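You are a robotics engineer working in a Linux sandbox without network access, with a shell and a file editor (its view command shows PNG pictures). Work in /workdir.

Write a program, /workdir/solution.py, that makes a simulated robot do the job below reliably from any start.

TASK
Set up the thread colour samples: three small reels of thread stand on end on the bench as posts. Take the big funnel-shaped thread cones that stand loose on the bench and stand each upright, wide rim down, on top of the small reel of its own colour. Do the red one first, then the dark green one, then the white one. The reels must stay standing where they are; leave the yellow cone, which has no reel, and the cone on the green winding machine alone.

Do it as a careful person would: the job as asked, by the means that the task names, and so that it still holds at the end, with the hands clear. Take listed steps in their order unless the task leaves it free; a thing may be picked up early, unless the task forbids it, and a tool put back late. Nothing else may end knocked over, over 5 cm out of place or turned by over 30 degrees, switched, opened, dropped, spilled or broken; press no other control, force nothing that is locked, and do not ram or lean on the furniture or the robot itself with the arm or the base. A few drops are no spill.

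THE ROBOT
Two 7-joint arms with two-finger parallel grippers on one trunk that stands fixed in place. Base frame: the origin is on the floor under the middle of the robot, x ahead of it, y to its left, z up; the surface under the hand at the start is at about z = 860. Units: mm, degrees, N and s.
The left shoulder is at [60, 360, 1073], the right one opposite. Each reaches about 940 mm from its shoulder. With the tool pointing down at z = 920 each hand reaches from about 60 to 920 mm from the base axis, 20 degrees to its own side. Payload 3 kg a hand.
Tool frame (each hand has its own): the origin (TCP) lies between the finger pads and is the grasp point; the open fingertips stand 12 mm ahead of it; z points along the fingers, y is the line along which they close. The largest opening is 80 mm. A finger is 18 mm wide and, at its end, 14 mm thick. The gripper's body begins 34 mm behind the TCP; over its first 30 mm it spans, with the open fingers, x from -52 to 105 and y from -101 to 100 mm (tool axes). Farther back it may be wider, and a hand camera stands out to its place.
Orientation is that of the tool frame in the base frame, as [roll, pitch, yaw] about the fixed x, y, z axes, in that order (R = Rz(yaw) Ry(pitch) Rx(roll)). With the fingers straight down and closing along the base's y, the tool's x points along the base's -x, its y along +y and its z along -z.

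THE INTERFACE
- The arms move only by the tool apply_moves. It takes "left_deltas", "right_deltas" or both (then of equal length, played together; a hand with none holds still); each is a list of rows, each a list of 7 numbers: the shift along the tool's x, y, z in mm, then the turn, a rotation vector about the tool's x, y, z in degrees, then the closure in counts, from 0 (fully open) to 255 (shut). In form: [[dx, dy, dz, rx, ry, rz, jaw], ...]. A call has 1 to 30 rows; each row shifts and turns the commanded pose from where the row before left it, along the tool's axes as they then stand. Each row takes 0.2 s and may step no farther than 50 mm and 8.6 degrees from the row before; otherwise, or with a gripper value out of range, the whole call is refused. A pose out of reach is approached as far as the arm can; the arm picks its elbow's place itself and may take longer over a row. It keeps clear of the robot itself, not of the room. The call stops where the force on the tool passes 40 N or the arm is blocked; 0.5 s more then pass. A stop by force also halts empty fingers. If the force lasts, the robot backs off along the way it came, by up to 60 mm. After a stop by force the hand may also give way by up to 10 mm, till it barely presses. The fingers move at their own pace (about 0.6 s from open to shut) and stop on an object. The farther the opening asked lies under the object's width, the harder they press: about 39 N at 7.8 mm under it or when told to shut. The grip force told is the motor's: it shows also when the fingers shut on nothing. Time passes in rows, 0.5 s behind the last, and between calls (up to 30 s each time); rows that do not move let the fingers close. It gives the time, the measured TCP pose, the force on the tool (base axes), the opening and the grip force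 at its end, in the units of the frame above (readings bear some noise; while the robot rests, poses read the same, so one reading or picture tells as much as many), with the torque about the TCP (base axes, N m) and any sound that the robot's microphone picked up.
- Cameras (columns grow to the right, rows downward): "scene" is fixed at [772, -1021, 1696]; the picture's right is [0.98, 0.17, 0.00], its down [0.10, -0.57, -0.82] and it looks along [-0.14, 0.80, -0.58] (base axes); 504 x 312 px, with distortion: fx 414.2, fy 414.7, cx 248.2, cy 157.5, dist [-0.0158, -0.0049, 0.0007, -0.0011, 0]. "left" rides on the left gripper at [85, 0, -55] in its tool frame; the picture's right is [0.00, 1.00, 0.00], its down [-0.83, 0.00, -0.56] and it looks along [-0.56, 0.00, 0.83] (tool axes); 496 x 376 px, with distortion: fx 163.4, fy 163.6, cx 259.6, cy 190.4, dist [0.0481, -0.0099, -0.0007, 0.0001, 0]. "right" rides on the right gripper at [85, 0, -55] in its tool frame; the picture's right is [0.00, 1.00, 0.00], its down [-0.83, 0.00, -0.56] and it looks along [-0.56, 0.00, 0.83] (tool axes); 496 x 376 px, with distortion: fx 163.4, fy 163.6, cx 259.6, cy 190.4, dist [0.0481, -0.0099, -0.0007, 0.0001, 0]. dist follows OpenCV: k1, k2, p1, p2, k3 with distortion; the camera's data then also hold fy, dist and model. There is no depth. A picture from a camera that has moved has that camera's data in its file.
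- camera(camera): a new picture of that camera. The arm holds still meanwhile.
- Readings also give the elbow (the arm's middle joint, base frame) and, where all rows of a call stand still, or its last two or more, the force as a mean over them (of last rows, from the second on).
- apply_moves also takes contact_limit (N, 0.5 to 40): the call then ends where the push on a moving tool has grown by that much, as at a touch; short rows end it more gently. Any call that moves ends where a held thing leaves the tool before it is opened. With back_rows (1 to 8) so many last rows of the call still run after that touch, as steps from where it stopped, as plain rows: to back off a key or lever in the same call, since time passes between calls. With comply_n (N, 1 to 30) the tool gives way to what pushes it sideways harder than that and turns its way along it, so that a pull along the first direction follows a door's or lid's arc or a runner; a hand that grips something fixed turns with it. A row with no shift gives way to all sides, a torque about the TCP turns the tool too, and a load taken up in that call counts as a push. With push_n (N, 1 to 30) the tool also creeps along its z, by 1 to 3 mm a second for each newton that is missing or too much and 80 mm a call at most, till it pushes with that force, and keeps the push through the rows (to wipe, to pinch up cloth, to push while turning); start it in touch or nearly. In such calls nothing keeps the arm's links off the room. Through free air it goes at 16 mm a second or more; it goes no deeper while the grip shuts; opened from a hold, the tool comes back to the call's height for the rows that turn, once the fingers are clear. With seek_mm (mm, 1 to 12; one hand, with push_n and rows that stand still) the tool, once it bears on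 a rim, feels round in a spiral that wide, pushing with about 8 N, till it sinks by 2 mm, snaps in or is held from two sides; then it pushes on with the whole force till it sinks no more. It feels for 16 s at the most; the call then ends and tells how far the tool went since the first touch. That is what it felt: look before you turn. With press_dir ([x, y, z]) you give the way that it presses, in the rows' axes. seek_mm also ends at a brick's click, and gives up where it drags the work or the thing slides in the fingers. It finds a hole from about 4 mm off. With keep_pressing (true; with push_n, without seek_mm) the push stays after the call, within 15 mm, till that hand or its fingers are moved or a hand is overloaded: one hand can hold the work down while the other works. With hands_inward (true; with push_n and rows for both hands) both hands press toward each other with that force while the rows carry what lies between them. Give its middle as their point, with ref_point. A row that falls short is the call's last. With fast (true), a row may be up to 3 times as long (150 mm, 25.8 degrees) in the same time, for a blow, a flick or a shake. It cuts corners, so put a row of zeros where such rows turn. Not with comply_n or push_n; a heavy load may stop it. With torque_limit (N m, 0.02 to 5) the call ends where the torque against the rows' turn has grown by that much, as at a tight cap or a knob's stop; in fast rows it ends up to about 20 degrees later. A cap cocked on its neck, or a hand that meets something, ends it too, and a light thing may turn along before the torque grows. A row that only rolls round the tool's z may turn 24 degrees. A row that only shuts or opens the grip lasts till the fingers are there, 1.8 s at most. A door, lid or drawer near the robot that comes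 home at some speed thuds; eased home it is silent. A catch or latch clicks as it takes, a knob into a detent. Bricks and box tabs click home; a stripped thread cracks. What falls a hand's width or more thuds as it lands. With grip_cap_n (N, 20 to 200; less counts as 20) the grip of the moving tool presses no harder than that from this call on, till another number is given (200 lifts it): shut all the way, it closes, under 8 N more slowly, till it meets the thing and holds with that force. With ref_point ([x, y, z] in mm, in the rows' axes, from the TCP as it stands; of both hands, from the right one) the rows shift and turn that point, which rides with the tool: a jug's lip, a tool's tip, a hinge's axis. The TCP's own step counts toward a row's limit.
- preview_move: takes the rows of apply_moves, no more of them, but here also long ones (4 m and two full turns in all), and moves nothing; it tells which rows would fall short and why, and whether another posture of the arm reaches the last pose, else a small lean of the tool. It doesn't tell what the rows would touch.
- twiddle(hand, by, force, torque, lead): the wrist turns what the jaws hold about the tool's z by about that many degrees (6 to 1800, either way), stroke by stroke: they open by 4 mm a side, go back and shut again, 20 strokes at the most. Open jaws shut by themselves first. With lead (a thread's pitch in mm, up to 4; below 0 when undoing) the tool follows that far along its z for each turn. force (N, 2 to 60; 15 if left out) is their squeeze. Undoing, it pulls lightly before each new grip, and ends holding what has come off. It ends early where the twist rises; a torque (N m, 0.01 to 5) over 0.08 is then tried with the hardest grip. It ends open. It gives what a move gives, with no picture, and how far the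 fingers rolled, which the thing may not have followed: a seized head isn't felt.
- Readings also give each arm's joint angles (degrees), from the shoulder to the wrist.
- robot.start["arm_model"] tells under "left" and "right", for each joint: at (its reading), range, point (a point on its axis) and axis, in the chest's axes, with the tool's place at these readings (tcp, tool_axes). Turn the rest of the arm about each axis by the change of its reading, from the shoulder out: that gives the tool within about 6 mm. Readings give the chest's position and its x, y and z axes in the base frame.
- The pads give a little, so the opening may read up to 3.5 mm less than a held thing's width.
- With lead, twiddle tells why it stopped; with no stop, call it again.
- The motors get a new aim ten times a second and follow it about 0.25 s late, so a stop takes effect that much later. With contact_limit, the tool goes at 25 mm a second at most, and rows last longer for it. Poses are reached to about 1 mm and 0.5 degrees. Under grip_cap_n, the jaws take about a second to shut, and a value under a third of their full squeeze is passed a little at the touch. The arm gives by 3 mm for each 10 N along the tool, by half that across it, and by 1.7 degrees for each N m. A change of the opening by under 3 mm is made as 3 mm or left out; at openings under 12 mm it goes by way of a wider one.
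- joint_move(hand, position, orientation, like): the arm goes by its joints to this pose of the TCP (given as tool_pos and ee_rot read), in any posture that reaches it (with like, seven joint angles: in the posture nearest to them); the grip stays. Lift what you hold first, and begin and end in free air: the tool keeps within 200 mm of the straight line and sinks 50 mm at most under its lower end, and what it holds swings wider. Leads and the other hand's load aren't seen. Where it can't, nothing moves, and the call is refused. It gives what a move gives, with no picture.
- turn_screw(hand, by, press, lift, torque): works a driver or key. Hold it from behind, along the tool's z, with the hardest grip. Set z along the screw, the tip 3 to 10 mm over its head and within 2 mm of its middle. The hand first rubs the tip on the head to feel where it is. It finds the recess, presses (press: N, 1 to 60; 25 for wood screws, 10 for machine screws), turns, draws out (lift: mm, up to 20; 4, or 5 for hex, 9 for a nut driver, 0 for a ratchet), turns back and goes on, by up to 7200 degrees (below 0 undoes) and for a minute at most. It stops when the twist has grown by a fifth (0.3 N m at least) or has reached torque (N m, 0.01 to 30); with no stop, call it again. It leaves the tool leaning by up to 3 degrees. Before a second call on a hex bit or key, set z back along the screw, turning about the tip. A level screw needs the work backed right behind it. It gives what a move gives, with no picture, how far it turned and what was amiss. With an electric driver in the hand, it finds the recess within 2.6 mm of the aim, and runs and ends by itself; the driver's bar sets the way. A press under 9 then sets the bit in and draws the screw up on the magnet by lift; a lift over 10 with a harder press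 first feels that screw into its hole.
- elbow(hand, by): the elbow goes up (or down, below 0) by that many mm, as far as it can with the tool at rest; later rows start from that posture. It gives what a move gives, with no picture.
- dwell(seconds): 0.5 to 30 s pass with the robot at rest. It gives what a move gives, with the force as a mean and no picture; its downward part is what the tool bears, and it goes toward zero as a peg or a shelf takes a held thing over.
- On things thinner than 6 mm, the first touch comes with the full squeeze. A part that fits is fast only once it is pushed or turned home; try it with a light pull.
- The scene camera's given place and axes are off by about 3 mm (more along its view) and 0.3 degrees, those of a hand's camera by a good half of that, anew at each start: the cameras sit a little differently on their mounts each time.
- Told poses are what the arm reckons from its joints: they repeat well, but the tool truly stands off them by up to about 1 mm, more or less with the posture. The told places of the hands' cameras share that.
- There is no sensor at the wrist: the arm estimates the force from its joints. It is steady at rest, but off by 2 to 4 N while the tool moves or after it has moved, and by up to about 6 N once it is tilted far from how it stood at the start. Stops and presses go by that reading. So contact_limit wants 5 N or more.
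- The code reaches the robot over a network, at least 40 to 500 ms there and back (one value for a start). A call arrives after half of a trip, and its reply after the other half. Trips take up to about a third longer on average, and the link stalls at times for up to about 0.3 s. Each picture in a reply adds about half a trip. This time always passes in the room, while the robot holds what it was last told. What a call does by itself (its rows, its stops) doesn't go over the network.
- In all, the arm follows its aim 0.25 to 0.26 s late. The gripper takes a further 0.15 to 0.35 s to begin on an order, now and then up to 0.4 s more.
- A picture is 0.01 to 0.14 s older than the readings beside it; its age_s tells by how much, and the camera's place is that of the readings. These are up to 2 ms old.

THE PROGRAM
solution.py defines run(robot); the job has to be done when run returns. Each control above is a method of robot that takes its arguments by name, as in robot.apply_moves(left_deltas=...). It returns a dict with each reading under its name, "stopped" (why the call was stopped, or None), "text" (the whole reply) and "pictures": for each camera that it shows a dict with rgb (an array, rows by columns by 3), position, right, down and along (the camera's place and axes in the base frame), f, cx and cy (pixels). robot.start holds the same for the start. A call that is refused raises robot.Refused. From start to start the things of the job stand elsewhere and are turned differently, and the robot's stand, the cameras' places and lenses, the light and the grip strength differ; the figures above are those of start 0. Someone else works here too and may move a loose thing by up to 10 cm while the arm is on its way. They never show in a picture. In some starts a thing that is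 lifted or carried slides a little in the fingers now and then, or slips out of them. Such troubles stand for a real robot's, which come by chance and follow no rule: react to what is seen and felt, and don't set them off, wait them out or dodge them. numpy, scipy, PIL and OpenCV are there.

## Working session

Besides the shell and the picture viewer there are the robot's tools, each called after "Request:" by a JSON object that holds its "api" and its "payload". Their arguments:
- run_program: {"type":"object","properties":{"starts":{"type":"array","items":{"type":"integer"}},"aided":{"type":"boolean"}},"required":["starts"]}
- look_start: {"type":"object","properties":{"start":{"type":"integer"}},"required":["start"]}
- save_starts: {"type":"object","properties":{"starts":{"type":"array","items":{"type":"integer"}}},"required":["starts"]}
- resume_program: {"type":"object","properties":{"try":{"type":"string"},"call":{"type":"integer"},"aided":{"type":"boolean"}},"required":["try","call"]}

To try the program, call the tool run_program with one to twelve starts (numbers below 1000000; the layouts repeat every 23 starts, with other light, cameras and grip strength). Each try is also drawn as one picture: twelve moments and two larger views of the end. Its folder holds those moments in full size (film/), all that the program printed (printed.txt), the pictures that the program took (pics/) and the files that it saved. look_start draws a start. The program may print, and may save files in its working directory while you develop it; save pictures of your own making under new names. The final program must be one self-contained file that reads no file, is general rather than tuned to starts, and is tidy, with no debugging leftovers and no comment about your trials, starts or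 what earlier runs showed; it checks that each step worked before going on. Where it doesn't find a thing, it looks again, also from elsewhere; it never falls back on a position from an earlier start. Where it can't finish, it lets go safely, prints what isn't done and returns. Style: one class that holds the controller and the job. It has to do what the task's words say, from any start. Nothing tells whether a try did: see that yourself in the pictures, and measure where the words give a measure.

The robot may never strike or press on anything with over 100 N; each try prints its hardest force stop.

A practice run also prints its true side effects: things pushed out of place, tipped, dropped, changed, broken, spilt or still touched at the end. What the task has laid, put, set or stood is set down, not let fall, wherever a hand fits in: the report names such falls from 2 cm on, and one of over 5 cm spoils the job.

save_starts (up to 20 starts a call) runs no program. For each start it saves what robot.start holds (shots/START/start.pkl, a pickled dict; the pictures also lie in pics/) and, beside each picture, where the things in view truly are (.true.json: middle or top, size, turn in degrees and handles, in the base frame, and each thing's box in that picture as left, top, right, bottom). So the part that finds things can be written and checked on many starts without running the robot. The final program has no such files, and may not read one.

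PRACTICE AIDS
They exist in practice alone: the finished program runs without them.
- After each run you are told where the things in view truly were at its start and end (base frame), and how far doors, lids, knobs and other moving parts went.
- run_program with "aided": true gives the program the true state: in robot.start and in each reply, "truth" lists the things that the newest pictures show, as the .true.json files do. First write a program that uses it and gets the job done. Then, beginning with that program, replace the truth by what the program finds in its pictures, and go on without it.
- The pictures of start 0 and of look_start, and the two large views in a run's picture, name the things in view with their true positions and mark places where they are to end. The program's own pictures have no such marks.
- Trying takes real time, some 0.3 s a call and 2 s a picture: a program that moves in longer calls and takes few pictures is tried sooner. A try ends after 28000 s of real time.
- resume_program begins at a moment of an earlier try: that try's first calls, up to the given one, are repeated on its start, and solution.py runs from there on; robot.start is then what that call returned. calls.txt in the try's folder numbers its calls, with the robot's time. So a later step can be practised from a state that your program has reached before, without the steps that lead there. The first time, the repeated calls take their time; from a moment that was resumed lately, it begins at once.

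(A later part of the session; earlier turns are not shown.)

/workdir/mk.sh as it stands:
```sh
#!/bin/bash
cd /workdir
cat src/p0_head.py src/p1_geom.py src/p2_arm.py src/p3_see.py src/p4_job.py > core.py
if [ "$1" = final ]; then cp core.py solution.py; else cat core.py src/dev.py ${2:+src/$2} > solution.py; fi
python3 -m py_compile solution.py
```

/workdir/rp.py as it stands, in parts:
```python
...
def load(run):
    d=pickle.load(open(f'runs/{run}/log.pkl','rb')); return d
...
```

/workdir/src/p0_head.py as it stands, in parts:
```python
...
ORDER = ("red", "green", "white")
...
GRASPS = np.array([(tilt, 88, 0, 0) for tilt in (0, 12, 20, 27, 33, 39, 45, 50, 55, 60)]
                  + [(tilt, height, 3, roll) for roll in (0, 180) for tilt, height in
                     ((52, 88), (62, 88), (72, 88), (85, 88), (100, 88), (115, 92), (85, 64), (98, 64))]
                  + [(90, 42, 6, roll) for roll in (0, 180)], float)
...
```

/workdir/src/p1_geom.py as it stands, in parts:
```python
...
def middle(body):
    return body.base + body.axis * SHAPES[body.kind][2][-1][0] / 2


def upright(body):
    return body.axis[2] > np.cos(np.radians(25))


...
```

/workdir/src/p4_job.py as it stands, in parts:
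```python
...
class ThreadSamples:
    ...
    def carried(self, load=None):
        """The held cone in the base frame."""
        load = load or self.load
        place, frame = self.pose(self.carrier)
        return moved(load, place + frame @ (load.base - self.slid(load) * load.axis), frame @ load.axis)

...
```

```bash
cd /workdir; cat src/p4_job.py
```

```text
# --------------------------------------------------------------------------------------- job

class ThreadSamples:
    """Keeps track of the things, drives the arms and does the job.

    A step that fails raises RuntimeError; the job then frees its hands, looks again and goes on.
    """

    KEYS = ([("cone", colour) for colour in ("red", "green", "yellow", "white")]
            + [("reel", colour) for colour in ORDER])

    def __init__(self, robot):
        self.robot = robot
        self.failures = (RuntimeError, robot.Refused)
        self.readings = robot.start
        self.arms = {hand: load_arm(robot.start, hand) for hand in SIDE}
        self.rays = {name: pixel_rays(picture) for name, picture in robot.start["pictures"].items()}
        self.random = np.random.default_rng(0)
        self.jaws = dict.fromkeys(SIDE, OPEN)
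        self.things = {}  # where each (kind, colour) was last seen at rest
        self.missing = set(self.KEYS)
        self.seated = set()  # colours whose cone was set down well on its reel
        self.carrier = None  # the hand that holds a cone
        self.grasped = self.load = None  # that cone in the tool's axes, as taken and as last seen
        self.shunned = np.zeros((len(SIDE), len(GRASPS)))  # added costs of grasps that failed
        self.cells = np.mgrid[AREA_X[0]:AREA_X[1]:10, AREA_Y[0]:AREA_Y[1]:10, BENCH:BENCH + 1].T[0]
        self.bare = np.zeros(self.cells.shape[:2], bool)  # cells seen to be bare bench

    # ------------------------------------------------------------------------------ readings

    def pose(self, hand):
        frame = Rotation.from_euler("xyz", self.readings[f"{hand}_ee_rot"], degrees=True)
        return np.array(self.readings[f"{hand}_tool_pos"]), frame.as_matrix()

    def angles(self, hand):
        return np.array([self.readings[f"{hand}_joint angles"]], float)

    def opening(self, hand):
        return self.readings[f"{hand}_gripper_width"]

    def balls(self, hand):
        return robot_balls(self.arms[hand], self.angles(hand), hand_balls(self.opening(hand)))[0]

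    def in_tool(self, hand, cone):
        """A cone in the tool's axes, with the opening at which it is held so."""
        place, frame = self.pose(hand)
        load = moved(cone, (cone.base - place) @ frame, cone.axis @ frame)
        load.opening = self.opening(hand)
        return load

    def slid(self, load):
        """How far the held cone has slid since then: the fingers close along its taper."""
        return (load.opening - self.opening(self.carrier)) / TAPER

    def carried(self, load=None):
        """The held cone in the base frame."""
        load = load or self.load
        place, frame = self.pose(self.carrier)
        return moved(load, place + frame @ (load.base - self.slid(load) * load.axis), frame @ load.axis)

    def others(self, key):
        return [body for other, body in self.things.items() if other != key]

    @staticmethod
    def other_hand(hand):
        return "right" if hand == "left" else "left"

    # -------------------------------------------------------------------------------- moving

    def play(self, hand, rows, **limits):
        """Run rows till they end or the arm is stopped; tell why it was."""
        for first in range(0, len(rows), 30):
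            self.readings = self.robot.apply_moves(**{f"{hand}_deltas": rows[first:first + 30]}, **limits)
            if hand == self.carrier and self.opening(hand) < 30:
                self.missing.add(("cone", self.load.colour))
                self.carrier = None
                raise RuntimeError("the cone slipped out of the fingers")
            if self.readings["stopped"]:
                return self.readings["stopped"]
        return None

    def move(self, hand, places, turns, pace, **limits):
        """Pass through places in straight legs, turned from the present frame by `turns`."""
        place, start = self.pose(hand)
        rotvec, rows, course = np.zeros(3), [], np.zeros(3)
        for goal, goal_rotvec in zip(places, turns):
            shift, change = goal - place, goal_rotvec - rotvec
            count = int(np.ceil(max(length(shift) / pace, np.degrees(length(change)) / min(8, pace / 3))))
            if count and rows and unit(shift) @ course < 0.7:
                rows.append([0] * 6 + [self.jaws[hand]])
            for step in range(count):
                frame = turn(rotvec + change * step / count) @ start
                row = np.r_[shift @ frame, np.degrees(change @ frame)] / count
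                rows.append(row.tolist() + [self.jaws[hand]])
            place, rotvec, course = goal, goal_rotvec, unit(shift) if count else course
        return self.play(hand, rows, **limits)

    def slide(self, hand, place, frame=None, pace=15, **limits):
        """One straight move; tell why it was stopped, if it was."""
        change = np.zeros(3) if frame is None else turn_between(self.pose(hand)[1], frame)
        return self.move(hand, [place], [change], pace, **limits)

    def rise(self, hand, height=None):
        """Go straight up, by default till the open hand is clear of the cones."""
        place, frame = self.pose(hand)
        if self.slide(hand, place + (height or headroom(place, frame)) * UP, pace=12):
            raise RuntimeError("the hand was stopped on its way up")

    def set_jaws(self, hand, closure):
        self.jaws[hand] = closure
        self.play(hand, [[0] * 6 + [closure]])

    def travel(self, hand, place, frame):
        """Go to a pose by a path that clears everything."""
        for spread in (60, 130, 200):
            path = self.route(hand, place, frame, spread)
            if path:
                break
        else:
            raise RuntimeError(f"no clear path for the {hand} hand")
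        stopped = self.move(hand, *path, pace=25 if hand == self.carrier else 40)
        if stopped or length(self.pose(hand)[0] - place) > 12:
            raise RuntimeError(f"the {hand} hand did not arrive: {stopped or 'out of reach'}")

    def station(self, hand, pose):
        """Go to a pose that is given for the left hand, and there undo any twist of the shoulder."""
        (x, y, z), heading, tilt = pose
        place, frame = np.array([x, SIDE[hand] * y, z], float), tool_frame(SIDE[hand] * heading, tilt)
        if length(self.pose(hand)[0] - place) > 15:
            self.travel(hand, place, frame)
        easy = postures(self.arms[hand], place[None], frame[None])[0]
        if abs(self.angles(hand)[0, 2] - easy[2]) > 35:
            self.readings = self.robot.joint_move(hand=hand, position=place.tolist(), like=easy.tolist(),
                                                  orientation=self.readings[f"{hand}_ee_rot"])

    def stand_back(self, pose):
        """Take the empty hands to a station, first the one that is farther across."""
        for hand in sorted(SIDE, key=lambda hand: SIDE[hand] * self.pose(hand)[0][1]):
            try:
                if hand != self.carrier:
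                    self.station(hand, pose)
            except self.failures as error:
                print(f"The hand stays where it is: {error}.")

    # ------------------------------------------------------------------------------ planning

    def route(self, hand, goal, goal_frame, spread, count=200):
        """The best of many paths that go up, across by way of two bends, and down; or None."""
        arm, laden = self.arms[hand], hand == self.carrier
        start, frame = self.pose(hand)
        chance = self.random
        levels = 975 + 200 * chance.random((count, 1)) ** 2 if laden else chance.uniform(1000, 1220, (count, 1))
        levels = levels + chance.normal(0, 20, (count, 2)).clip(0)
        ends = np.tile([start, goal], (count, 1, 1))
        lift = np.maximum(levels - ends[..., 2], 0)[..., None]
        homeward = unit((arm.points[0] - ends) * [1, 1, 0])
        tops = ends + lift * (UP + chance.choice([0, 0, 0.5, 1], (count, 2, 1)) * homeward)
        bends = np.array([[0.7, 0.3], [0.3, 0.7]]) @ tops
        bends[..., 2] = np.where(chance.random((count, 1)) < 0.6, levels, bends[..., 2])
        bends[..., :2] += chance.normal(0, spread, (count, 2, 2)) * chance.choice([0, 0.5, 1], (count, 1, 1))
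        keys = np.concatenate([ends[:, :1], tops[:, :1], bends, tops[:, 1:], ends[:, 1:]], 1)
        progress = np.array([0, 0, 0.3, 0.7, 1, 1])
        rotvecs = np.tile(turn_between(frame, goal_frame), (count, 1))
        if length(rotvecs[0]) > 1.2:
            rotvecs[::2] -= 2 * np.pi * unit(rotvecs[0])

        tool = hand_balls(self.opening(hand))
        if laden:
            load = self.in_tool(hand, self.carried())
            tool = np.vstack([tool, cone_balls(load)])
        things, idle = list(self.things.values()), self.balls(self.other_hand(hand))
        idle = idle[idle[:, 3] > 18]
        angles = np.repeat(self.angles(hand), count, axis=0)
        at_start = clearance(robot_balls(arm, angles[:1], tool), things, idle)[0]
        cost, places, share = np.zeros(count), keys[:, 0], 0
        for leg, steps in enumerate((5, 8, 10, 8, 5)):
            for part in np.arange(1, steps + 1) / steps:
                last_places, last_share = places, share
                places = keys[:, leg] + part * (keys[:, leg + 1] - keys[:, leg])
                share = progress[leg] + part * (progress[leg + 1] - progress[leg])
                frames = turn(share * rotvecs) @ frame
                angles = follow(arm, angles, places, frames, 3)
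                free = clearance(robot_balls(arm, angles, tool), things, idle)
                toll = 1 + 0.3 * strain(arm, angles, places, frames) + crowding(free, min(6, at_start - 1))
                if laden:
                    toll += self.drop_risk(places + frames @ load.base)
                cost += toll * (length(places - last_places) + 80 * (share - last_share) * length(rotvecs) + 0.1)
        best = cost.argmin()
        return (keys[best, 1:], np.outer(progress[1:], rotvecs[best])) if np.isfinite(cost[best]) else None

    def drop_risk(self, bases):
        """The harm that a cone would do if it fell from here: high up, or over other things."""
        risk = (bases[:, 2] - BENCH) / 50
        for body in self.things.values():
            risk += 4 * ramp(length((bases - middle(body))[:, :2]), 110, 55)
        return risk

    def pose_costs(self, hand, places, frames, key):
        """How crowded and awkward it is to open the hand in each pose and to rise from it."""
        arm = self.arms[hand]
        angles = postures(arm, places, frames)
        free = clearance(robot_balls(arm, angles, hand_balls(80)), self.others(key), ())
        above = places + np.outer(headroom(places, frames), UP)
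        return crowding(free) + np.maximum(strain(arm, angles, places, frames),
                                           strain(arm, follow(arm, angles, above, frames, 5), above, frames))

    def swings(self, hand, cone):
        """Headings that a hand may take round a cone's axis, with what they cost."""
        if upright(cone):
            return heading_of(cone.base - self.arms[hand].points[0]) + HEADINGS, (HEADINGS / 90) ** 2
        return heading_of(cone.axis) + HEADINGS[:5], (HEADINGS[:5] / 8) ** 2

    def grasp_costs(self, cone, count):
        """For each hand and each of the first grasps, the least cost on this cone and its heading."""
        costs, headings = np.full((2, *self.shunned.shape), np.inf)
        for side, hand in enumerate(SIDE):
            swings, tolls = self.swings(hand, cone)
            places, frames = grasp_pose(cone, GRASPS[:count, None], swings)
            table = self.pose_costs(hand, places.reshape(-1, 3), frames.reshape(-1, 3, 3),
                                    ("cone", cone.colour)).reshape(count, -1) + tolls
            costs[side, :count] = table.min(axis=1) + ((GRASPS[:count, 0] - 20) / 35) ** 2
            headings[side, :count] = swings[table.argmin(axis=1)]
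        return costs, headings

    def seat(self, colour):
        """The cone as it is to stand: on its reel, a little away from a very close neighbour."""
        foot = self.things["reel", colour].base + REEL_HEIGHT * UP
        for body in self.things.values():
            if body.colour != colour and body.base[2] > BENCH + 45:
                away = (foot - body.base) * [1, 1, 0]
                foot = foot + unit(away) * np.clip(79 - length(away), 0, 3)
        return thing("cone", colour, foot)

    def free_spots(self, cone, count):
        """Places on the bare bench, among the things but clear of them, the handiest first."""
        bare = self.bare | (length((self.cells - middle(cone))[..., :2]) < 45)
        spots = self.cells[cv2.erode(bare.astype(np.uint8), np.ones((9, 9))) > 0]
        spots = spots[((spots[:, :2] >= WORK_AREA[0]) & (spots[:, :2] <= WORK_AREA[1])).all(axis=1)]
        feet = np.column_stack([spots + 20 * UP, np.full(len(spots), 33)])
        room = np.min([gaps(feet, body) for body in self.others(("cone", cone.colour))], axis=0)
        worth = np.where(room > 25, 2 * np.minimum(room, 90) - length(spots - middle(cone)), -np.inf)
        chosen = []
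        while len(chosen) < count and np.isfinite(worth).any():
            chosen.append(spots[worth.argmax()])
            worth[length(spots - chosen[-1]) < 45] = -np.inf
        return chosen

    def plan(self, cone, goal):
        """Choose a hand, a grasp and its heading, and where to go: the goal, or a change of grasp."""
        count = PLAIN_GRASPS if upright(cone) else len(GRASPS)
        picks, headings = self.grasp_costs(cone, count)
        picks += self.shunned
        onward, _ = self.grasp_costs(goal, count)
        stops = np.full(onward.shape, goal)
        spots = self.free_spots(cone, 20)
        standing = [moved(cone, spot) for spot in spots]
        lying = [moved(cone, spot + LYING_FOOT * UP - 50 * axis * [1, 1, 0], axis)
                 for spot in spots[:8] for axis in lying_axes(heading_of(cone.axis) + np.array([0, -50, 50]))]
        for options, bearable in ((standing, 10), ([] if upright(cone) else lying, 30)):
            if (picks + onward).min() < bearable or np.isinf(picks.min()):
                break
            known = onward.copy()
            for stop in options:
                there, _ = self.grasp_costs(stop, count)
                by_way = there + (there + known).min() + 5 + length(stop.base - cone.base) / 200
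                stops[by_way < onward] = stop
                onward = np.minimum(onward, by_way)
        if np.isinf((picks + onward).min()):
            raise RuntimeError(f"no clear grasp takes the {cone.colour} cone where it belongs")
        best = np.unravel_index((picks + onward).argmin(), picks.shape)
        return Record(hand=list(SIDE)[best[0]], index=best, heading=headings[best], stop=stops[best])

    def release_pose(self, goal):
        """The best tool pose in which the held cone rests as `goal` does; None if there is none."""
        hand, cone = self.carrier, self.carried()
        load, frame = self.in_tool(hand, cone), self.pose(hand)[1]
        righted = tipping(cone.axis, UP) @ frame
        rolled = np.sign(load.axis[0]) if abs(load.axis[0]) > 0.5 else -1
        heading = heading_of(np.cross(righted[:, 1], UP) * -rolled)
        swings, costs = self.swings(hand, goal)
        frames = tipping(UP, goal.axis) @ turn(np.outer(np.radians(swings - heading), UP)) @ righted
        places = goal.base - frames @ load.base
        costs = costs + self.pose_costs(hand, places, frames, ("cone", cone.colour))
        costs += length(turn_between(frame, frames))
        best = costs.argmin()
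        return (places[best], frames[best]) if np.isfinite(costs[best]) else None

    # ------------------------------------------------------------------------------- looking

    def take_views(self, cameras):
        balls = np.vstack([self.balls(hand) for hand in SIDE])
        balls[:, 3] += np.where(balls[:, 3] > 30, 8, 1)
        views = []
        for name in cameras:
            picture = self.robot.camera(camera=name)["pictures"][name]
            views.append(make_view(picture, self.rays[name], balls, name not in SIDE))
        return [view for view in views if view]

    def update(self, cameras):
        """Bring all things up to date from new pictures."""
        views = self.take_views(cameras)
        if not views:
            return
        for view in views:
            self.bare |= sample(view.maps["wood"] * ~view.covered, project(view, self.cells)) > 0.6
        if self.carrier:
            self.find_load(views)
        for key in sorted(self.KEYS, key=lambda key: key in self.missing):
            if not (self.carrier and key == ("cone", self.load.colour)):
                self.find(key, views)

    def look(self, *cameras):
        """Look, with all cameras if a thing seems gone; tell whether all is as it was."""
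        things, missing = dict(self.things), set(self.missing)
        self.update(cameras)
        if self.missing - missing and cameras != CAMERAS:
            self.update(CAMERAS)
        return not self.missing - missing and all(
            key in things and length(body.base - things[key].base) < 10 for key, body in self.things.items())

    def find(self, key, views):
        """Check one thing against the views, and search for it unless it is plainly in its place."""
        kind, colour = key
        others = [body for other, body in self.things.items() if other != key and other not in self.missing]
        others += [self.carried()] if self.carrier else []
        view_masks = [masks(view, colour, others) for view in views]
        doubtful = False
        if key in self.things:
            seen = refit(self.things[key], views, view_masks)
            if seen.support < 0.5:
                if key not in self.missing:
                    return
            elif seen.rating > 0.75:
                self.things[key] = fuse(self.things[key], seen)
                self.missing.discard(key)
                return
            elif seen.rating < 0.42:
                self.missing.add(key)
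            else:
                doubtful = key not in self.missing
        fits = [search(kind, colour, views, view_masks)]
        if kind == "cone" and not (fits[0] and fits[0].rating > 0.9):
            fits.append(search(kind, colour, views, view_masks, lying=True))
        if kind == "cone" and ("reel", colour) in self.things:
            fits.append(refit(self.seat(colour), views, view_masks))
        best = max(filter(None, fits), key=merit, default=None)
        if best and best.rating > (0.85 if doubtful else 0.72) and best.support > 0.9:
            self.things[key] = best
            self.missing.discard(key)

    def find_load(self, views):
        """Measure how the cone sits between the fingers; one that was taken lying may have swung."""
        cone = self.carried(self.grasped)
        place, frame = self.pose(self.carrier)
        closing, still, play = frame[:, 1], np.zeros(3), self.grasped.play
        across = np.cross(closing, cone.axis)
        freedoms = [np.r_[(1 + 15 * play) * across, still], np.r_[0.5 * closing, still],
                    np.r_[2 * cone.axis, still], np.r_[still, play * closing], np.r_[still, 0.01 * across]]
        view_masks = [masks(view, cone.colour, self.others(("cone", cone.colour))) for view in views]
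        best = fit(cone, views, view_masks, freedoms, place)
        if best.rating < 0.85:
            for rotation in turn(np.outer(np.radians([-60, -45, -32, -20, -10, 10, 20, 32, 45, 60]), closing)):
                seed = moved(cone, place + rotation @ (cone.base - place), rotation @ cone.axis)
                other = fit(seed, views, view_masks, freedoms, place)
                best = other if merit(other) > merit(best) + 0.05 else best
        if best.rating > 0.6 and best.support > 0.1:
            self.load = self.in_tool(self.carrier, best)

    def survey(self, colours, lookouts=(None, *LOOKOUTS)):
        """Look from one place after another, till the things of these colours are all found."""
        def wanted():
            return sorted(f"{colour} {kind}" for kind, colour in self.missing if colour in colours)

        for lookout in lookouts:
            if not wanted():
                return
            if lookout:
                self.stand_back(lookout)
            self.look(*CAMERAS)
        if wanted():
            raise RuntimeError("cannot find the " + " and the ".join(wanted()))

    # -------------------------------------------------------------------------------- the job

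    def off_seat(self, colour):
        """How far the cone is seen to stand from the middle of its reel's top."""
        if ("cone", colour) in self.missing or not {("cone", colour), ("reel", colour)} <= set(self.things):
            return np.inf
        return length(self.things["cone", colour].base - self.things["reel", colour].base - REEL_HEIGHT * UP)

    def is_done(self, colour):
        return colour in self.seated and self.off_seat(colour) < 13

    def reach_for(self, key, step):
        """Bring the open fingers round the cone; False if anything has moved meanwhile."""
        hand, planned = step.hand, self.things[key]

        def grip():
            cone = self.things[key]
            veer = 0 if upright(cone) else heading_of(cone.axis) - heading_of(planned.axis)
            return grasp_pose(cone, GRASPS[step.index[1]], step.heading + veer)

        self.station(self.other_hand(hand), PARK)
        place, frame = grip()
        self.travel(hand, place + headroom(place, frame) * UP, frame)
        if not self.look(hand):
            return False
        place, frame = grip()
        stopped = (self.slide(hand, place + 45 * UP, frame)
                   or self.slide(hand, place, frame, pace=5, contact_limit=8))
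        if stopped or not self.look(hand):
            self.shunned[step.index] += 4 * bool(stopped)
            self.rise(hand)
            self.look(*CAMERAS)
            return False
        if length(self.pose(hand)[0] - grip()[0]) > 2:
            self.slide(hand, *grip())
        return True

    def pick_up(self, colour):
        """Take the cone and lift it; return how it is to rest if it needs a new grasp on the way."""
        key = "cone", colour
        for _ in range(4):
            self.survey([colour])
            seat = self.seat(colour)
            step = self.plan(self.things[key], seat)
            if self.reach_for(key, step):
                break
        else:
            raise RuntimeError("the hand did not get round the cone")
        hand = step.hand
        self.seated.discard(colour)
        self.set_jaws(hand, SHUT)
        if abs(self.opening(hand) - (69.5 - TAPER * GRASPS[step.index[1], 1])) > 6:
            self.shunned[step.index] += 4
            raise RuntimeError("the fingers did not close on the cone as expected")
        cone = self.things.pop(key)
        load = self.in_tool(hand, cone)
        load.base[1], load.axis = 0, unit(load.axis * [1, 0, 1])
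        load.play = 0.02 if upright(cone) else 0.2
        self.carrier, self.grasped, self.load = hand, load, load
        self.rise(hand, 25)
        if self.slid(load) > 12:
            self.lower()
            raise RuntimeError("the cone slid too far in the fingers")
        if not upright(cone):
            self.look(hand, "scene")
        return None if step.stop is seat else step.stop

    def touch_down(self, hand, depth):
        """Lower the hand till it is stopped twice at one height; False if it sinks by `depth`."""
        floor, last = self.pose(hand)[0] - depth * UP, np.inf
        for _ in range(6):
            if not self.slide(hand, floor, pace=1.5, contact_limit=5):
                break
            height = self.pose(hand)[0][2]
            if last - height < 1.5:
                return True
            last = height
        return False

    def let_go(self):
        """Open the fingers round the cone where it rests, rise clear of it and look at it."""
        hand, cone = self.carrier, self.carried()
        if upright(cone):
            level, axis = REEL_HEIGHT * (cone.base[2] > BENCH + REEL_HEIGHT / 2), UP
        else:
            level, axis = LYING_FOOT, lying_axes(heading_of(cone.axis))[0]
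        self.things["cone", cone.colour] = moved(cone, [*cone.base[:2], BENCH + level], axis)
        self.carrier = None
        self.set_jaws(hand, OPEN)
        self.rise(hand)
        self.look(hand)

    def lower(self):
        """Set the held cone down just where it is."""
        self.touch_down(self.carrier, self.carried().base[2] - BENCH + 15)
        self.let_go()

    def set_down(self, stop=None):
        """Stand the held cone on its reel, or make it rest on the bench as `stop` does."""
        hand, colour = self.carrier, self.load.colour

        def goal():
            return stop or self.seat(colour)

        def in_line(offset, angle):
            cone = self.carried()
            return (length((cone.base - goal().base)[:2]) < offset
                    and cone.axis @ goal().axis > np.cos(np.radians(angle)))

        for _ in range(5):
            self.survey([] if stop else [colour])
            pose = self.release_pose(goal())
            if pose is None:
                raise RuntimeError("the cone cannot be set down there with this grasp")
            self.travel(hand, pose[0] + 25 * UP, pose[1])
            if not (self.look(hand, "scene") and in_line(12, 8)):
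                continue
            cone, (place, frame) = self.carried(), self.pose(hand)
            righting = tipping(cone.axis, goal().axis)
            self.slide(hand, goal().base + 10 * UP + righting @ (place - cone.base), righting @ frame, pace=6)
            if self.touch_down(hand, 24) and self.look(hand) and in_line(7, 7):
                if abs(self.carried().base[2] - goal().base[2]) < 12:
                    self.let_go()
                    if self.off_seat(colour) < 8:
                        self.seated.add(colour)
                    return
            self.rise(hand, max(5, goal().base[2] + 25 - self.carried().base[2]))
            self.look(hand)
        raise RuntimeError("the cone did not come to rest in its place")

    def put_back(self):
        """Put the held cone on a free spot of the bench, standing if the grasp allows."""
        cone = self.carried()
        spots = self.free_spots(cone, 20)
        stops = [moved(cone, spot) for spot in spots]
        stops += [moved(cone, spot + LYING_FOOT * UP - 50 * axis * [1, 1, 0], axis)
                  for spot in spots[:8] for axis in lying_axes(np.arange(0, 360, 60))]
        stop = next(filter(self.release_pose, stops), None)
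        if stop:
            self.set_down(stop)

    def free_hands(self):
        """After a failed step: put a held cone down, open the hands and lift them."""
        for way in (self.put_back, self.lower):
            try:
                if self.carrier:
                    way()
            except self.failures as error:
                print(f"While putting the cone down: {error}.")
        for hand in SIDE:
            if self.jaws[hand] != OPEN:
                self.set_jaws(hand, OPEN)
            place = self.pose(hand)[0]
            if place[2] < 1080:
                self.slide(hand, np.r_[place[:2], 1090], pace=12)

    def work_on(self, colour):
        """Take a cone one stage nearer to its seat; after a failure, free the hands and look."""
        try:
            self.set_down(self.pick_up(colour))
        except self.failures as error:
            print(f"The {colour} cone: {error}.")
            self.free_hands()
            self.look(*CAMERAS)

    def left_over(self):
        return [colour for colour in ORDER if not self.is_done(colour)]

    def run(self):
        try:
            self.survey((*ORDER, "yellow"), LOOKOUTS)
        except RuntimeError as error:
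            print(f"At the outset: {error}.")
        tries = dict.fromkeys(ORDER, 10)
        while self.left_over() and tries[self.left_over()[0]]:
            colour = self.left_over()[0]
            tries[colour] -= 1
            self.work_on(colour)
            if not (self.left_over() and tries[colour]):
                self.stand_back(LOOKOUTS[0])
                self.look(*CAMERAS)
        if self.left_over():
            print("Not done: " + ", ".join(f"the {colour} cone" for colour in self.left_over()) + ".")
        else:
            print("All three cones stand on their reels.")


def run(robot):
    ThreadSamples(robot).run()
```

```bash
cd /workdir; cat src/dev.py; cat rp.py
```

```text
# ---- development harness
import pickle, time, traceback
np.set_printoptions(precision=1, suppress=True, linewidth=220)
RATED={}
_refit=refit
def refit(body,views,view_masks):
    b=_refit(body,views,view_masks); k=body.kind,body.colour
    if k not in RATED: RATED[k]=f"{b.rating:.2f}/{b.support:.1f}"
    return b
class Dev(ThreadSamples):
    def __init__(self, robot):
        super().__init__(robot); self.log=[]; self.truth=None; self.t0=time.process_time()
        cam=robot.camera
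        self.pics=[]
        job=self
        class R:
            Refused=robot.Refused; start=robot.start
            def apply_moves(s,**k): return robot.apply_moves(**k)
            def camera(s,camera):
                r=cam(camera=camera); job.pics.append((camera,r['pictures'][camera])); job.truth=r.get('truth'); return r
        self.robot=R()
    def play(self, hand, rows, **limits):
        try: return super().play(hand, rows, **limits)
        finally:
            r=self.readings
            print(f"  {r['clock']:6.1f} {hand[0]} rows {len(rows):2d} {r[hand+'_tool_pos']} {r[hand+'_ee_rot']} q{np.round(r[hand+'_joint angles']).astype(int).tolist()} w{r[hand+'_gripper_width']} F{r[hand+'_force']} {(r['stopped'] or '')[:75]}")
    def plan(self, colour):
        r=super().plan(colour); print('PLAN',colour,r[0],'tilt',round(np.degrees(np.arccos(-r[1][2,2]))),'via',r[2]); return r
    def look(self,*cameras):
        self.pics=[]
        before=dict(things={k:vars(v).copy() for k,v in self.things.items()},missing=set(self.missing),carrier=self.carrier,load=self.load and vars(self.load).copy(),readings={k:v for k,v in self.readings.items() if k not in('pictures','arm_model')})
        old=dict(self.things); RATED.clear()
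        ok=super().look(*cameras)
        self.log.append(dict(before,pics=self.pics,truth=self.truth))
        out=[]
        for k in self.KEYS:
            held=self.carrier and k==('cone',self.load.colour)
            b=self.carried() if held else self.things.get(k)
            if b is None or (not held and b is old.get(k)): continue
            s=f"{k[0][0]}{k[1][0]}"
            if self.truth and k[1] in ORDER:
                t=self.truth[2*ORDER.index(k[1])+(k[0]=='reel')]; e=middle(b)-t['centre']
                s+=f"({e[0]:.0f},{e[1]:.0f},{e[2]:.0f})"
                if held or t['tilt']: s+=f"t{np.degrees(np.arccos(min(1,b.axis[2]))):.0f}/{t['tilt']}"
            else:
                s+=f"[{b.base[0]:.0f},{b.base[1]:.0f},{b.base[2]:.0f}]"
                if held: s+=f"t{np.degrees(np.arccos(min(1,b.axis[2]))):.0f}"
            s+=f" HELD {getattr(self,'lr','')}" if held else f" {RATED.get(k,'')}"
            out.append(s)
        print(f"LOOK{len(self.log)-1} {'/'.join(c[0] for c in cameras)} {'ok' if ok else 'CHANGED'}",' '.join(out),'MISSING '+str(sorted(self.missing)) if self.missing else '')
        self.lr=''
        return ok
    def hold(self,hand,cone):
        super().hold(hand,cone); self.lr=f"{cone.rating:.2f}/{cone.support:.1f}" if hasattr(cone,'rating') else ''
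def run(robot):
    job=Dev(robot)
    try: job.run()
    except Exception: traceback.print_exc(); print(traceback.format_exc())
    print('cpu',round(time.process_time()-job.t0,1))
    pickle.dump(dict(start={k:v for k,v in robot.start.items()},log=job.log),open('log.pkl','wb'))
import pickle, sys, importlib, numpy as np, cv2
from core import *
import core
class Fake:
    class Refused(Exception): pass
    def __init__(s,start): s.start=start; s.pics={}
    def camera(s,camera): return {'pictures':{camera:s.pics[camera]}}
def load(run):
    d=pickle.load(open(f'runs/{run}/log.pkl','rb')); return d
def job_at(d,i,job=None):
    e=d['log'][i]
    if job is None: job=ThreadSamples(Fake(d['start']))
    job.robot.pics=dict(e['pics']); job.readings=e['readings']
    job.things={k:Record(**v) for k,v in e['things'].items()}; job.missing=set(e['missing']); job.carrier=e['carrier']; job.load=e['load'] and Record(**e['load'])
    return job,e
def true_things(e):
    out={}
    for i,c in enumerate(ORDER):
        for j,k in enumerate(('cone','reel')):
            t=e['truth'][2*i+j]
            out[k,c]=t
    return out
def draw(view,bodies,scale=3,cols=None):
    img=cv2.resize(view.rgb.astype(np.uint8),None,fx=scale,fy=scale,interpolation=cv2.INTER_CUBIC)
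    for n,b in enumerate(bodies):
        for p in outlines(view,b):
            cv2.polylines(img,[np.round(((p.pixels+0.5)*scale-0.5)*16).astype(np.int32)],True,(cols[n] if cols else (0,255,255)),1,cv2.LINE_AA,4)
    return img
def save(img,name): cv2.imwrite(name,img[...,::-1])
def match_truth(d):
    """label truth entries through the log by continuity; returns list of dict key->truth"""
    out=[]; last=None
    for e in d['log']:
        tr=[t for t in e['truth'] if t['name'] in('thread cone','reel of thread')]
        cur={}
        names=[t['name'][0] for t in tr]
        if names[:6]==['t','r']*3:
            for i,c in enumerate(ORDER): cur['cone',c]=tr[2*i]; cur['reel',c]=tr[2*i+1]
            if len(tr)>6: cur['cone','yellow']=tr[6]
        elif last:
            from itertools import combinations
            keys=[(k,c) for c in ORDER for k in('cone','reel')]+[('cone','yellow')]
            best=None
            for sub in combinations(keys,len(tr)):
                if all(k[0][0]==('c' if n=='t' else 'r') for k,n in zip(sub,names)):
                    cost=sum(min(300,np.linalg.norm(np.subtract(t['centre'],last[k]['centre']))) if k in last else 150 for k,t in zip(sub,tr))
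                    if best is None or cost<best[0]: best=cost,sub
            cur=dict(zip(best[1],tr))
        last={**(last or {}),**cur}; out.append(cur)
    return out
```

```bash
cd /workdir; python3 - <<'E'
import pickle
d=pickle.load(open('runs/005_start2/log.pkl','rb'))
e=d['log'][3]
for t in e['truth']: print(t)
print(e['readings'].keys())
print(e['readings']['text'])
print(d['start'].keys())
E
ls runs runs/005_start2; head -c 1500 runs/005_start2/calls.txt; cat shots/0/*scene.true.json 2>/dev/null | head -c 1500; ls shots/0 shots/0/pics
```

```text
{'name': 'thread cone', 'centre': [918.0, -25.0, 917.0], 'size': [66.0, 63.0, 114.0], 'yaw': -168.0, 'tilt': 0, 'foot_top_z': [860.0, 974.0]}
{'name': 'reel of thread', 'centre': [896.0, 148.0, 890.0], 'size': [40.0, 40.0, 60.0], 'yaw': -52.0, 'tilt': 0, 'foot_top_z': [860.0, 920.0]}
{'name': 'thread cone', 'centre': [687.0, -182.0, 917.0], 'size': [66.0, 63.0, 114.0], 'yaw': -79.0, 'tilt': 0, 'foot_top_z': [860.0, 974.0]}
{'name': 'reel of thread', 'centre': [834.0, 23.0, 890.0], 'size': [40.0, 40.0, 60.0], 'yaw': 70.0, 'tilt': 0, 'foot_top_z': [860.0, 920.0]}
{'name': 'thread cone', 'centre': [652.0, -34.0, 917.0], 'size': [66.0, 63.0, 114.0], 'yaw': 110.0, 'tilt': 0, 'foot_top_z': [860.0, 974.0]}
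{'name': 'reel of thread', 'centre': [877.0, -121.0, 890.0], 'size': [40.0, 40.0, 60.0], 'yaw': 95.0, 'tilt': 0, 'foot_top_z': [860.0, 920.0]}
{'name': 'thread cone', 'centre': [1010.0, 12.0, 917.0], 'size': [66.0, 63.0, 114.0], 'yaw': 180.0, 'tilt': 0, 'foot_top_z': [860.0, 974.0]}
{'name': 'emulsion tray', 'centre': [1100.0, -300.0, 869.0], 'size': [160.0, 110.0, 18.0], 'yaw': -90.0, 'tilt': 0, 'foot_top_z': [860.0, 878.0]}
{'name': 'bare screen', 'centre': [800.0, -400.0, 871.0], 'size': [250.0, 320.0, 22.0], 'yaw': -90.0, 'tilt': 0, 'foot_top_z': [860.0, 882.0]}
{'name': 'coated screen', 'centre': [800.0, 370.0, 871.0], 'size': [250.0, 320.0, 22.0], 'yaw': -90.0, 'tilt': 0, 'foot_top_z': [860.0, 882.0]}
dict_keys(['stopped', 'text', 'clock', 'left_tool_pos', 'left_ee_rot', 'left_force', 'left_mean force', 'left_moment', 'left_gripper_width', 'left_grasp_force', 'left_joint angles', 'left_elbow', 'right_tool_pos', 'right_ee_rot', 'right_force', 'right_mean force', 'right_moment', 'right_gripper_width', 'right_grasp_force', 'right_joint angles', 'right_elbow', "right joints allow a turn about the tool's z of", 'chest position', 'chest axes', 'truth'])
clock: 18.5
left_tool_pos: [561.0, 400.3, 1200.0]
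left_ee_rot: [-179.7, 15.2, 135.0]
left_force: [0.9, -0.6, -0.2]
left_mean force: [0.83, -0.56, -0.1]
left_moment: [0.03, 0.03, 0.05]
left_gripper_width: 80.0
left_grasp_force: 0.0
left_joint angles: [6.4, -16.9, -13.4, 120.3, 8.9, 67.1, -54.6]
left_elbow: [46.9, 381.1, 1399.0]
right_tool_pos: [918.2, -25.3, 948.1]
right_ee_rot: [179.5, 44.8, -153.2]
right_force: [0.3, 1.6, -0.6]
right_mean force: [0.26, 1.78, -0.64]
right_moment: [0.1, -0.03, 0.0]
right_gripper_width: 44.8
right_grasp_force: 35.6
right_joint angles: [16.4, 71.6, 11.0, 40.2, -5.2, 24.3, -7.5]
right_elbow: [368.0, -253.0, 1096.1]
right joints allow a turn about the tool's z of: [140.0, -210.0]
chest position: [0.0, 0.0, 1073.0]
chest axes: [[1.0, 0.0, 0.0], [0.0, 1.0, 0.0], [0.0, 0.0, 1.0]]
dict_keys(['stopped', 'text', 'clock', 'left_tool_pos', 'left_ee_rot', 'left_force', 'left_moment', 'left_gripper_width', 'left_grasp_force', 'left_joint angles', 'left_elbow', 'right_tool_pos', 'right_ee_rot', 'right_force', 'right_moment', 'right_gripper_width', 'right_grasp_force', 'right_joint angles', 'right_elbow', 'chest position', 'chest axes', 'truth', 'pictures', 'arm_model'])
runs:
003_start1
004_start0
005_start0
005_start1
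005_start2
005_start3
005_start4
005_start5

runs/005_start2:
calls.txt
film
film.png
log.pkl
pics
printed.txt
solution.py
1 1.4 s apply_moves
2 3.0 s apply_moves
3 3.2 s camera
4 3.6 s camera
5 4.0 s camera
6 8.5 s apply_moves
7 11.8 s apply_moves
8 12.0 s camera
9 13.3 s apply_moves
10 16.1 s apply_moves
11 16.4 s camera
12 18.5 s apply_moves
13 18.8 s camera
14 20.3 s apply_moves
15 20.6 s camera
16 26.1 s apply_moves
17 26.4 s camera
18 26.8 s camera
19 28.9 s apply_moves
20 29.1 s camera
21 29.5 s camera
22 30.9 s apply_moves
23 33.4 s apply_moves
24 35.0 s apply_moves
25 35.2 s camera
26 37.0 s apply_moves
27 38.7 s apply_moves
28 39.0 s camera
29 43.9 s apply_moves
30 47.3 s apply_moves
31 47.5 s camera
32 48.7 s apply_moves
33 51.5 s apply_moves
34 51.7 s camera
35 53.8 s apply_moves
36 54.0 s camera
37 55.5 s apply_moves
38 55.8 s camera
39 59.5 s apply_moves
40 59.8 s camera
41 60.4 s camera
42 62.1 s apply_moves
43 62.4 s camera
44 62.8 s camera
45 64.2 s apply_moves
46 66.8 s apply_moves
47 68.7 s apply_moves
48 68.9 s camera
49 70.6 s apply_moves
50 72.4 s apply_moves
51 72.6 s camera
52 77.1 s apply_moves
53 77.3 s camera
54 78.6 s apply_moves
55 81.2 s apply_moves
56 81.5 s camera
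57 83.5 s apply_moves
58 83.7 s camera
59 85.3 s apply_moves
60 85.6 s camera
61 90.3 s apply_moves
62 90.6 s camera
63 91.0 s camera
64 93.4 s apply_moves
65 93.7 s camera
66 94.0 s camera
67 95.2 s apply_moves
68 96.8 s apply_moves
69 98.4 s apply_moves
70 98.6 s camera
71 100.1 s apply_moves
72 100.4 s camera
73 102.2 s apply_moves
74 102.5 s camera
75 102.9 s camera
76 103.5 s camera
77 103.9 s camerashots/0:
pics
start.pkl

shots/0/pics:
000_left.json
000_left.png
000_left.true.json
000_right.json
000_right.png
000_right.true.json
000_scene.json
000_scene.png
000_scene.true.json
```

```bash
cd /workdir; cat > src/dev.py <<'E'


# ---- development harness
import pickle, time, traceback, builtins
from itertools import combinations
np.set_printoptions(precision=1, suppress=True, linewidth=220)
RATED={}; TRACE=[]
def T(*a): TRACE.append(' '.join(str(x) for x in a))
def print(*a): T('>>>',*a); builtins.print(*a)
_refit=refit
def refit(body,views,view_masks):
    b=_refit(body,views,view_masks); k=body.kind,body.colour
    if k not in RATED: RATED[k]=f"{b.rating:.2f}/{b.support:.1f}"
    return b
_fit=fit
FITS=[]
def fit(*a):
    b=_fit(*a); FITS.append(b); return b
def label(truth,last):
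    tr=[t for t in truth if t['name'] in('thread cone','reel of thread')]
    names=[t['name'][0] for t in tr]; cur={}
    if names[:6]==['t','r']*3:
        for i,c in enumerate(ORDER): cur['cone',c]=tr[2*i]; cur['reel',c]=tr[2*i+1]
        if len(tr)>6: cur['cone','yellow']=tr[6]
    elif last:
        keys=[(k,c) for c in ORDER for k in('cone','reel')]+[('cone','yellow')]; best=None
        for sub in combinations(keys,len(tr)):
            if all(k[0][0]==('c' if n=='t' else 'r') for k,n in zip(sub,names)):
                cost=sum(min(300,np.linalg.norm(np.subtract(t['centre'],last[k]['centre']))) if k in last else 150 for k,t in zip(sub,tr))
                if best is None or cost<best[0]: best=cost,sub
        if best: cur=dict(zip(best[1],tr))
    return cur
class Dev(ThreadSamples):
    def __init__(self, robot):
        super().__init__(robot); self.log=[]; self.truth=None; self.t0=time.process_time(); self.last={}
        self.pics=[]; job=self
        class R:
            Refused=robot.Refused; start=robot.start
            def apply_moves(s,**k): return robot.apply_moves(**k)
            def joint_move(s,**k):
                T('JOINT_MOVE',k); r=robot.joint_move(**k); T('   ->',r[k['hand']+'_joint angles'],r['stopped']); return r
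            def camera(s,camera):
                r=robot.camera(camera=camera); job.pics.append((camera,r['pictures'][camera])); job.truth=r.get('truth')
                if job.truth: job.last.update(label(job.truth,job.last))
                return r
        self.robot=R()
    def play(self, hand, rows, **limits):
        try: return super().play(hand, rows, **limits)
        finally:
            r=self.readings
            T(f"  {r['clock']:6.1f} {hand[0]} rows {len(rows):2d} {r[hand+'_tool_pos']} {r[hand+'_ee_rot']} q{np.round(r[hand+'_joint angles']).astype(int).tolist()} w{r[hand+'_gripper_width']} F{r[hand+'_force']} {(r['stopped'] or '')[:75]}")
            if r['stopped'] and not limits: builtins.print('STOP',r['clock'],r['stopped'][:80])
    def plan(self, cone, goal):
        t=time.process_time(); r=super().plan(cone,goal)
        s=f"PLAN {self.readings['clock']:.0f}s {cone.colour} {'up' if upright(cone) else 'LYING'} {r.hand} {GRASPS[r.index[1]]} head {r.heading:.0f}"+('' if r.stop is goal else f" via {r.stop.base} {'up' if upright(r.stop) else 'lying'}")+f" cpu {time.process_time()-t:.1f}"
        print(s); return r
    def update(self,cameras):
        self.pics=[]; t=time.process_time()
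        V=lambda b: b and vars(b).copy()
        before=dict(things={k:V(v) for k,v in self.things.items()},missing=set(self.missing),carrier=self.carrier,load=V(self.load),grasped=V(self.grasped),readings={k:v for k,v in self.readings.items() if k not in('pictures','arm_model')})
        old=dict(self.things); RATED.clear(); oldload=self.load; FITS.clear()
        super().update(cameras)
        self.log.append(dict(before,pics=self.pics,truth=self.truth))
        out=[]
        for k in self.KEYS:
            held=self.carrier and k==('cone',self.load.colour)
            b=self.carried() if held else self.things.get(k)
            if b is None: continue
            s=f"{k[0][0]}{k[1][0]}"
            if not held and b is old.get(k):
                if k in RATED and not RATED[k].endswith('/0.0'): out.append(f"{s}~{RATED[k]}")
                continue
            if k in self.last:
                tr=self.last[k]; e=middle(b)-tr['centre']
                s+=f"({e[0]:.0f},{e[1]:.0f},{e[2]:.0f})"
                if held or tr['tilt']: s+=f"t{np.degrees(np.arccos(min(1,b.axis[2]))):.0f}/{tr['tilt']}"
            else:
                s+=f"[{b.base[0]:.0f},{b.base[1]:.0f},{b.base[2]:.0f}]"
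                if held or not upright(b): s+=f"t{np.degrees(np.arccos(min(1,b.axis[2]))):.0f}"
            s+=f" HELD{'' if self.load is not oldload else '(kept)'} {FITS[0].rating:.2f}/{FITS[0].support:.1f}" if held and FITS else f" {RATED.get(k,'')}"
            out.append(s)
        T(f"LOOK{len(self.log)-1} {'/'.join(c[0] for c in cameras)} {time.process_time()-t:.1f}s",' '.join(out),'MISSING '+str(sorted(self.missing)) if self.missing else '')
JOB=Dev
def run(robot):
    job=JOB(robot)
    try: job.run()
    except Exception: print(traceback.format_exc())
    print('cpu',round(time.process_time()-job.t0,1),'clock',job.readings['clock'])
    open('trace.txt','w').write('\n'.join(TRACE)+'\n')
    pickle.dump(dict(start={k:v for k,v in robot.start.items()},log=job.log),open('log.pkl','wb'))
E
sed -i "s/job.load=e\['load'\] and Record(\*\*e\['load'\])/job.load=e['load'] and Record(**e['load']); job.grasped=e.get('grasped') and Record(**e['grasped'])/" rp.py
./mk.sh dev && echo ok; df -h /workdir | tail -1; du -sh runs
```

```text
ok
/dev/vda        252G  2.7G   79G   4% /
1.1G	runs
```

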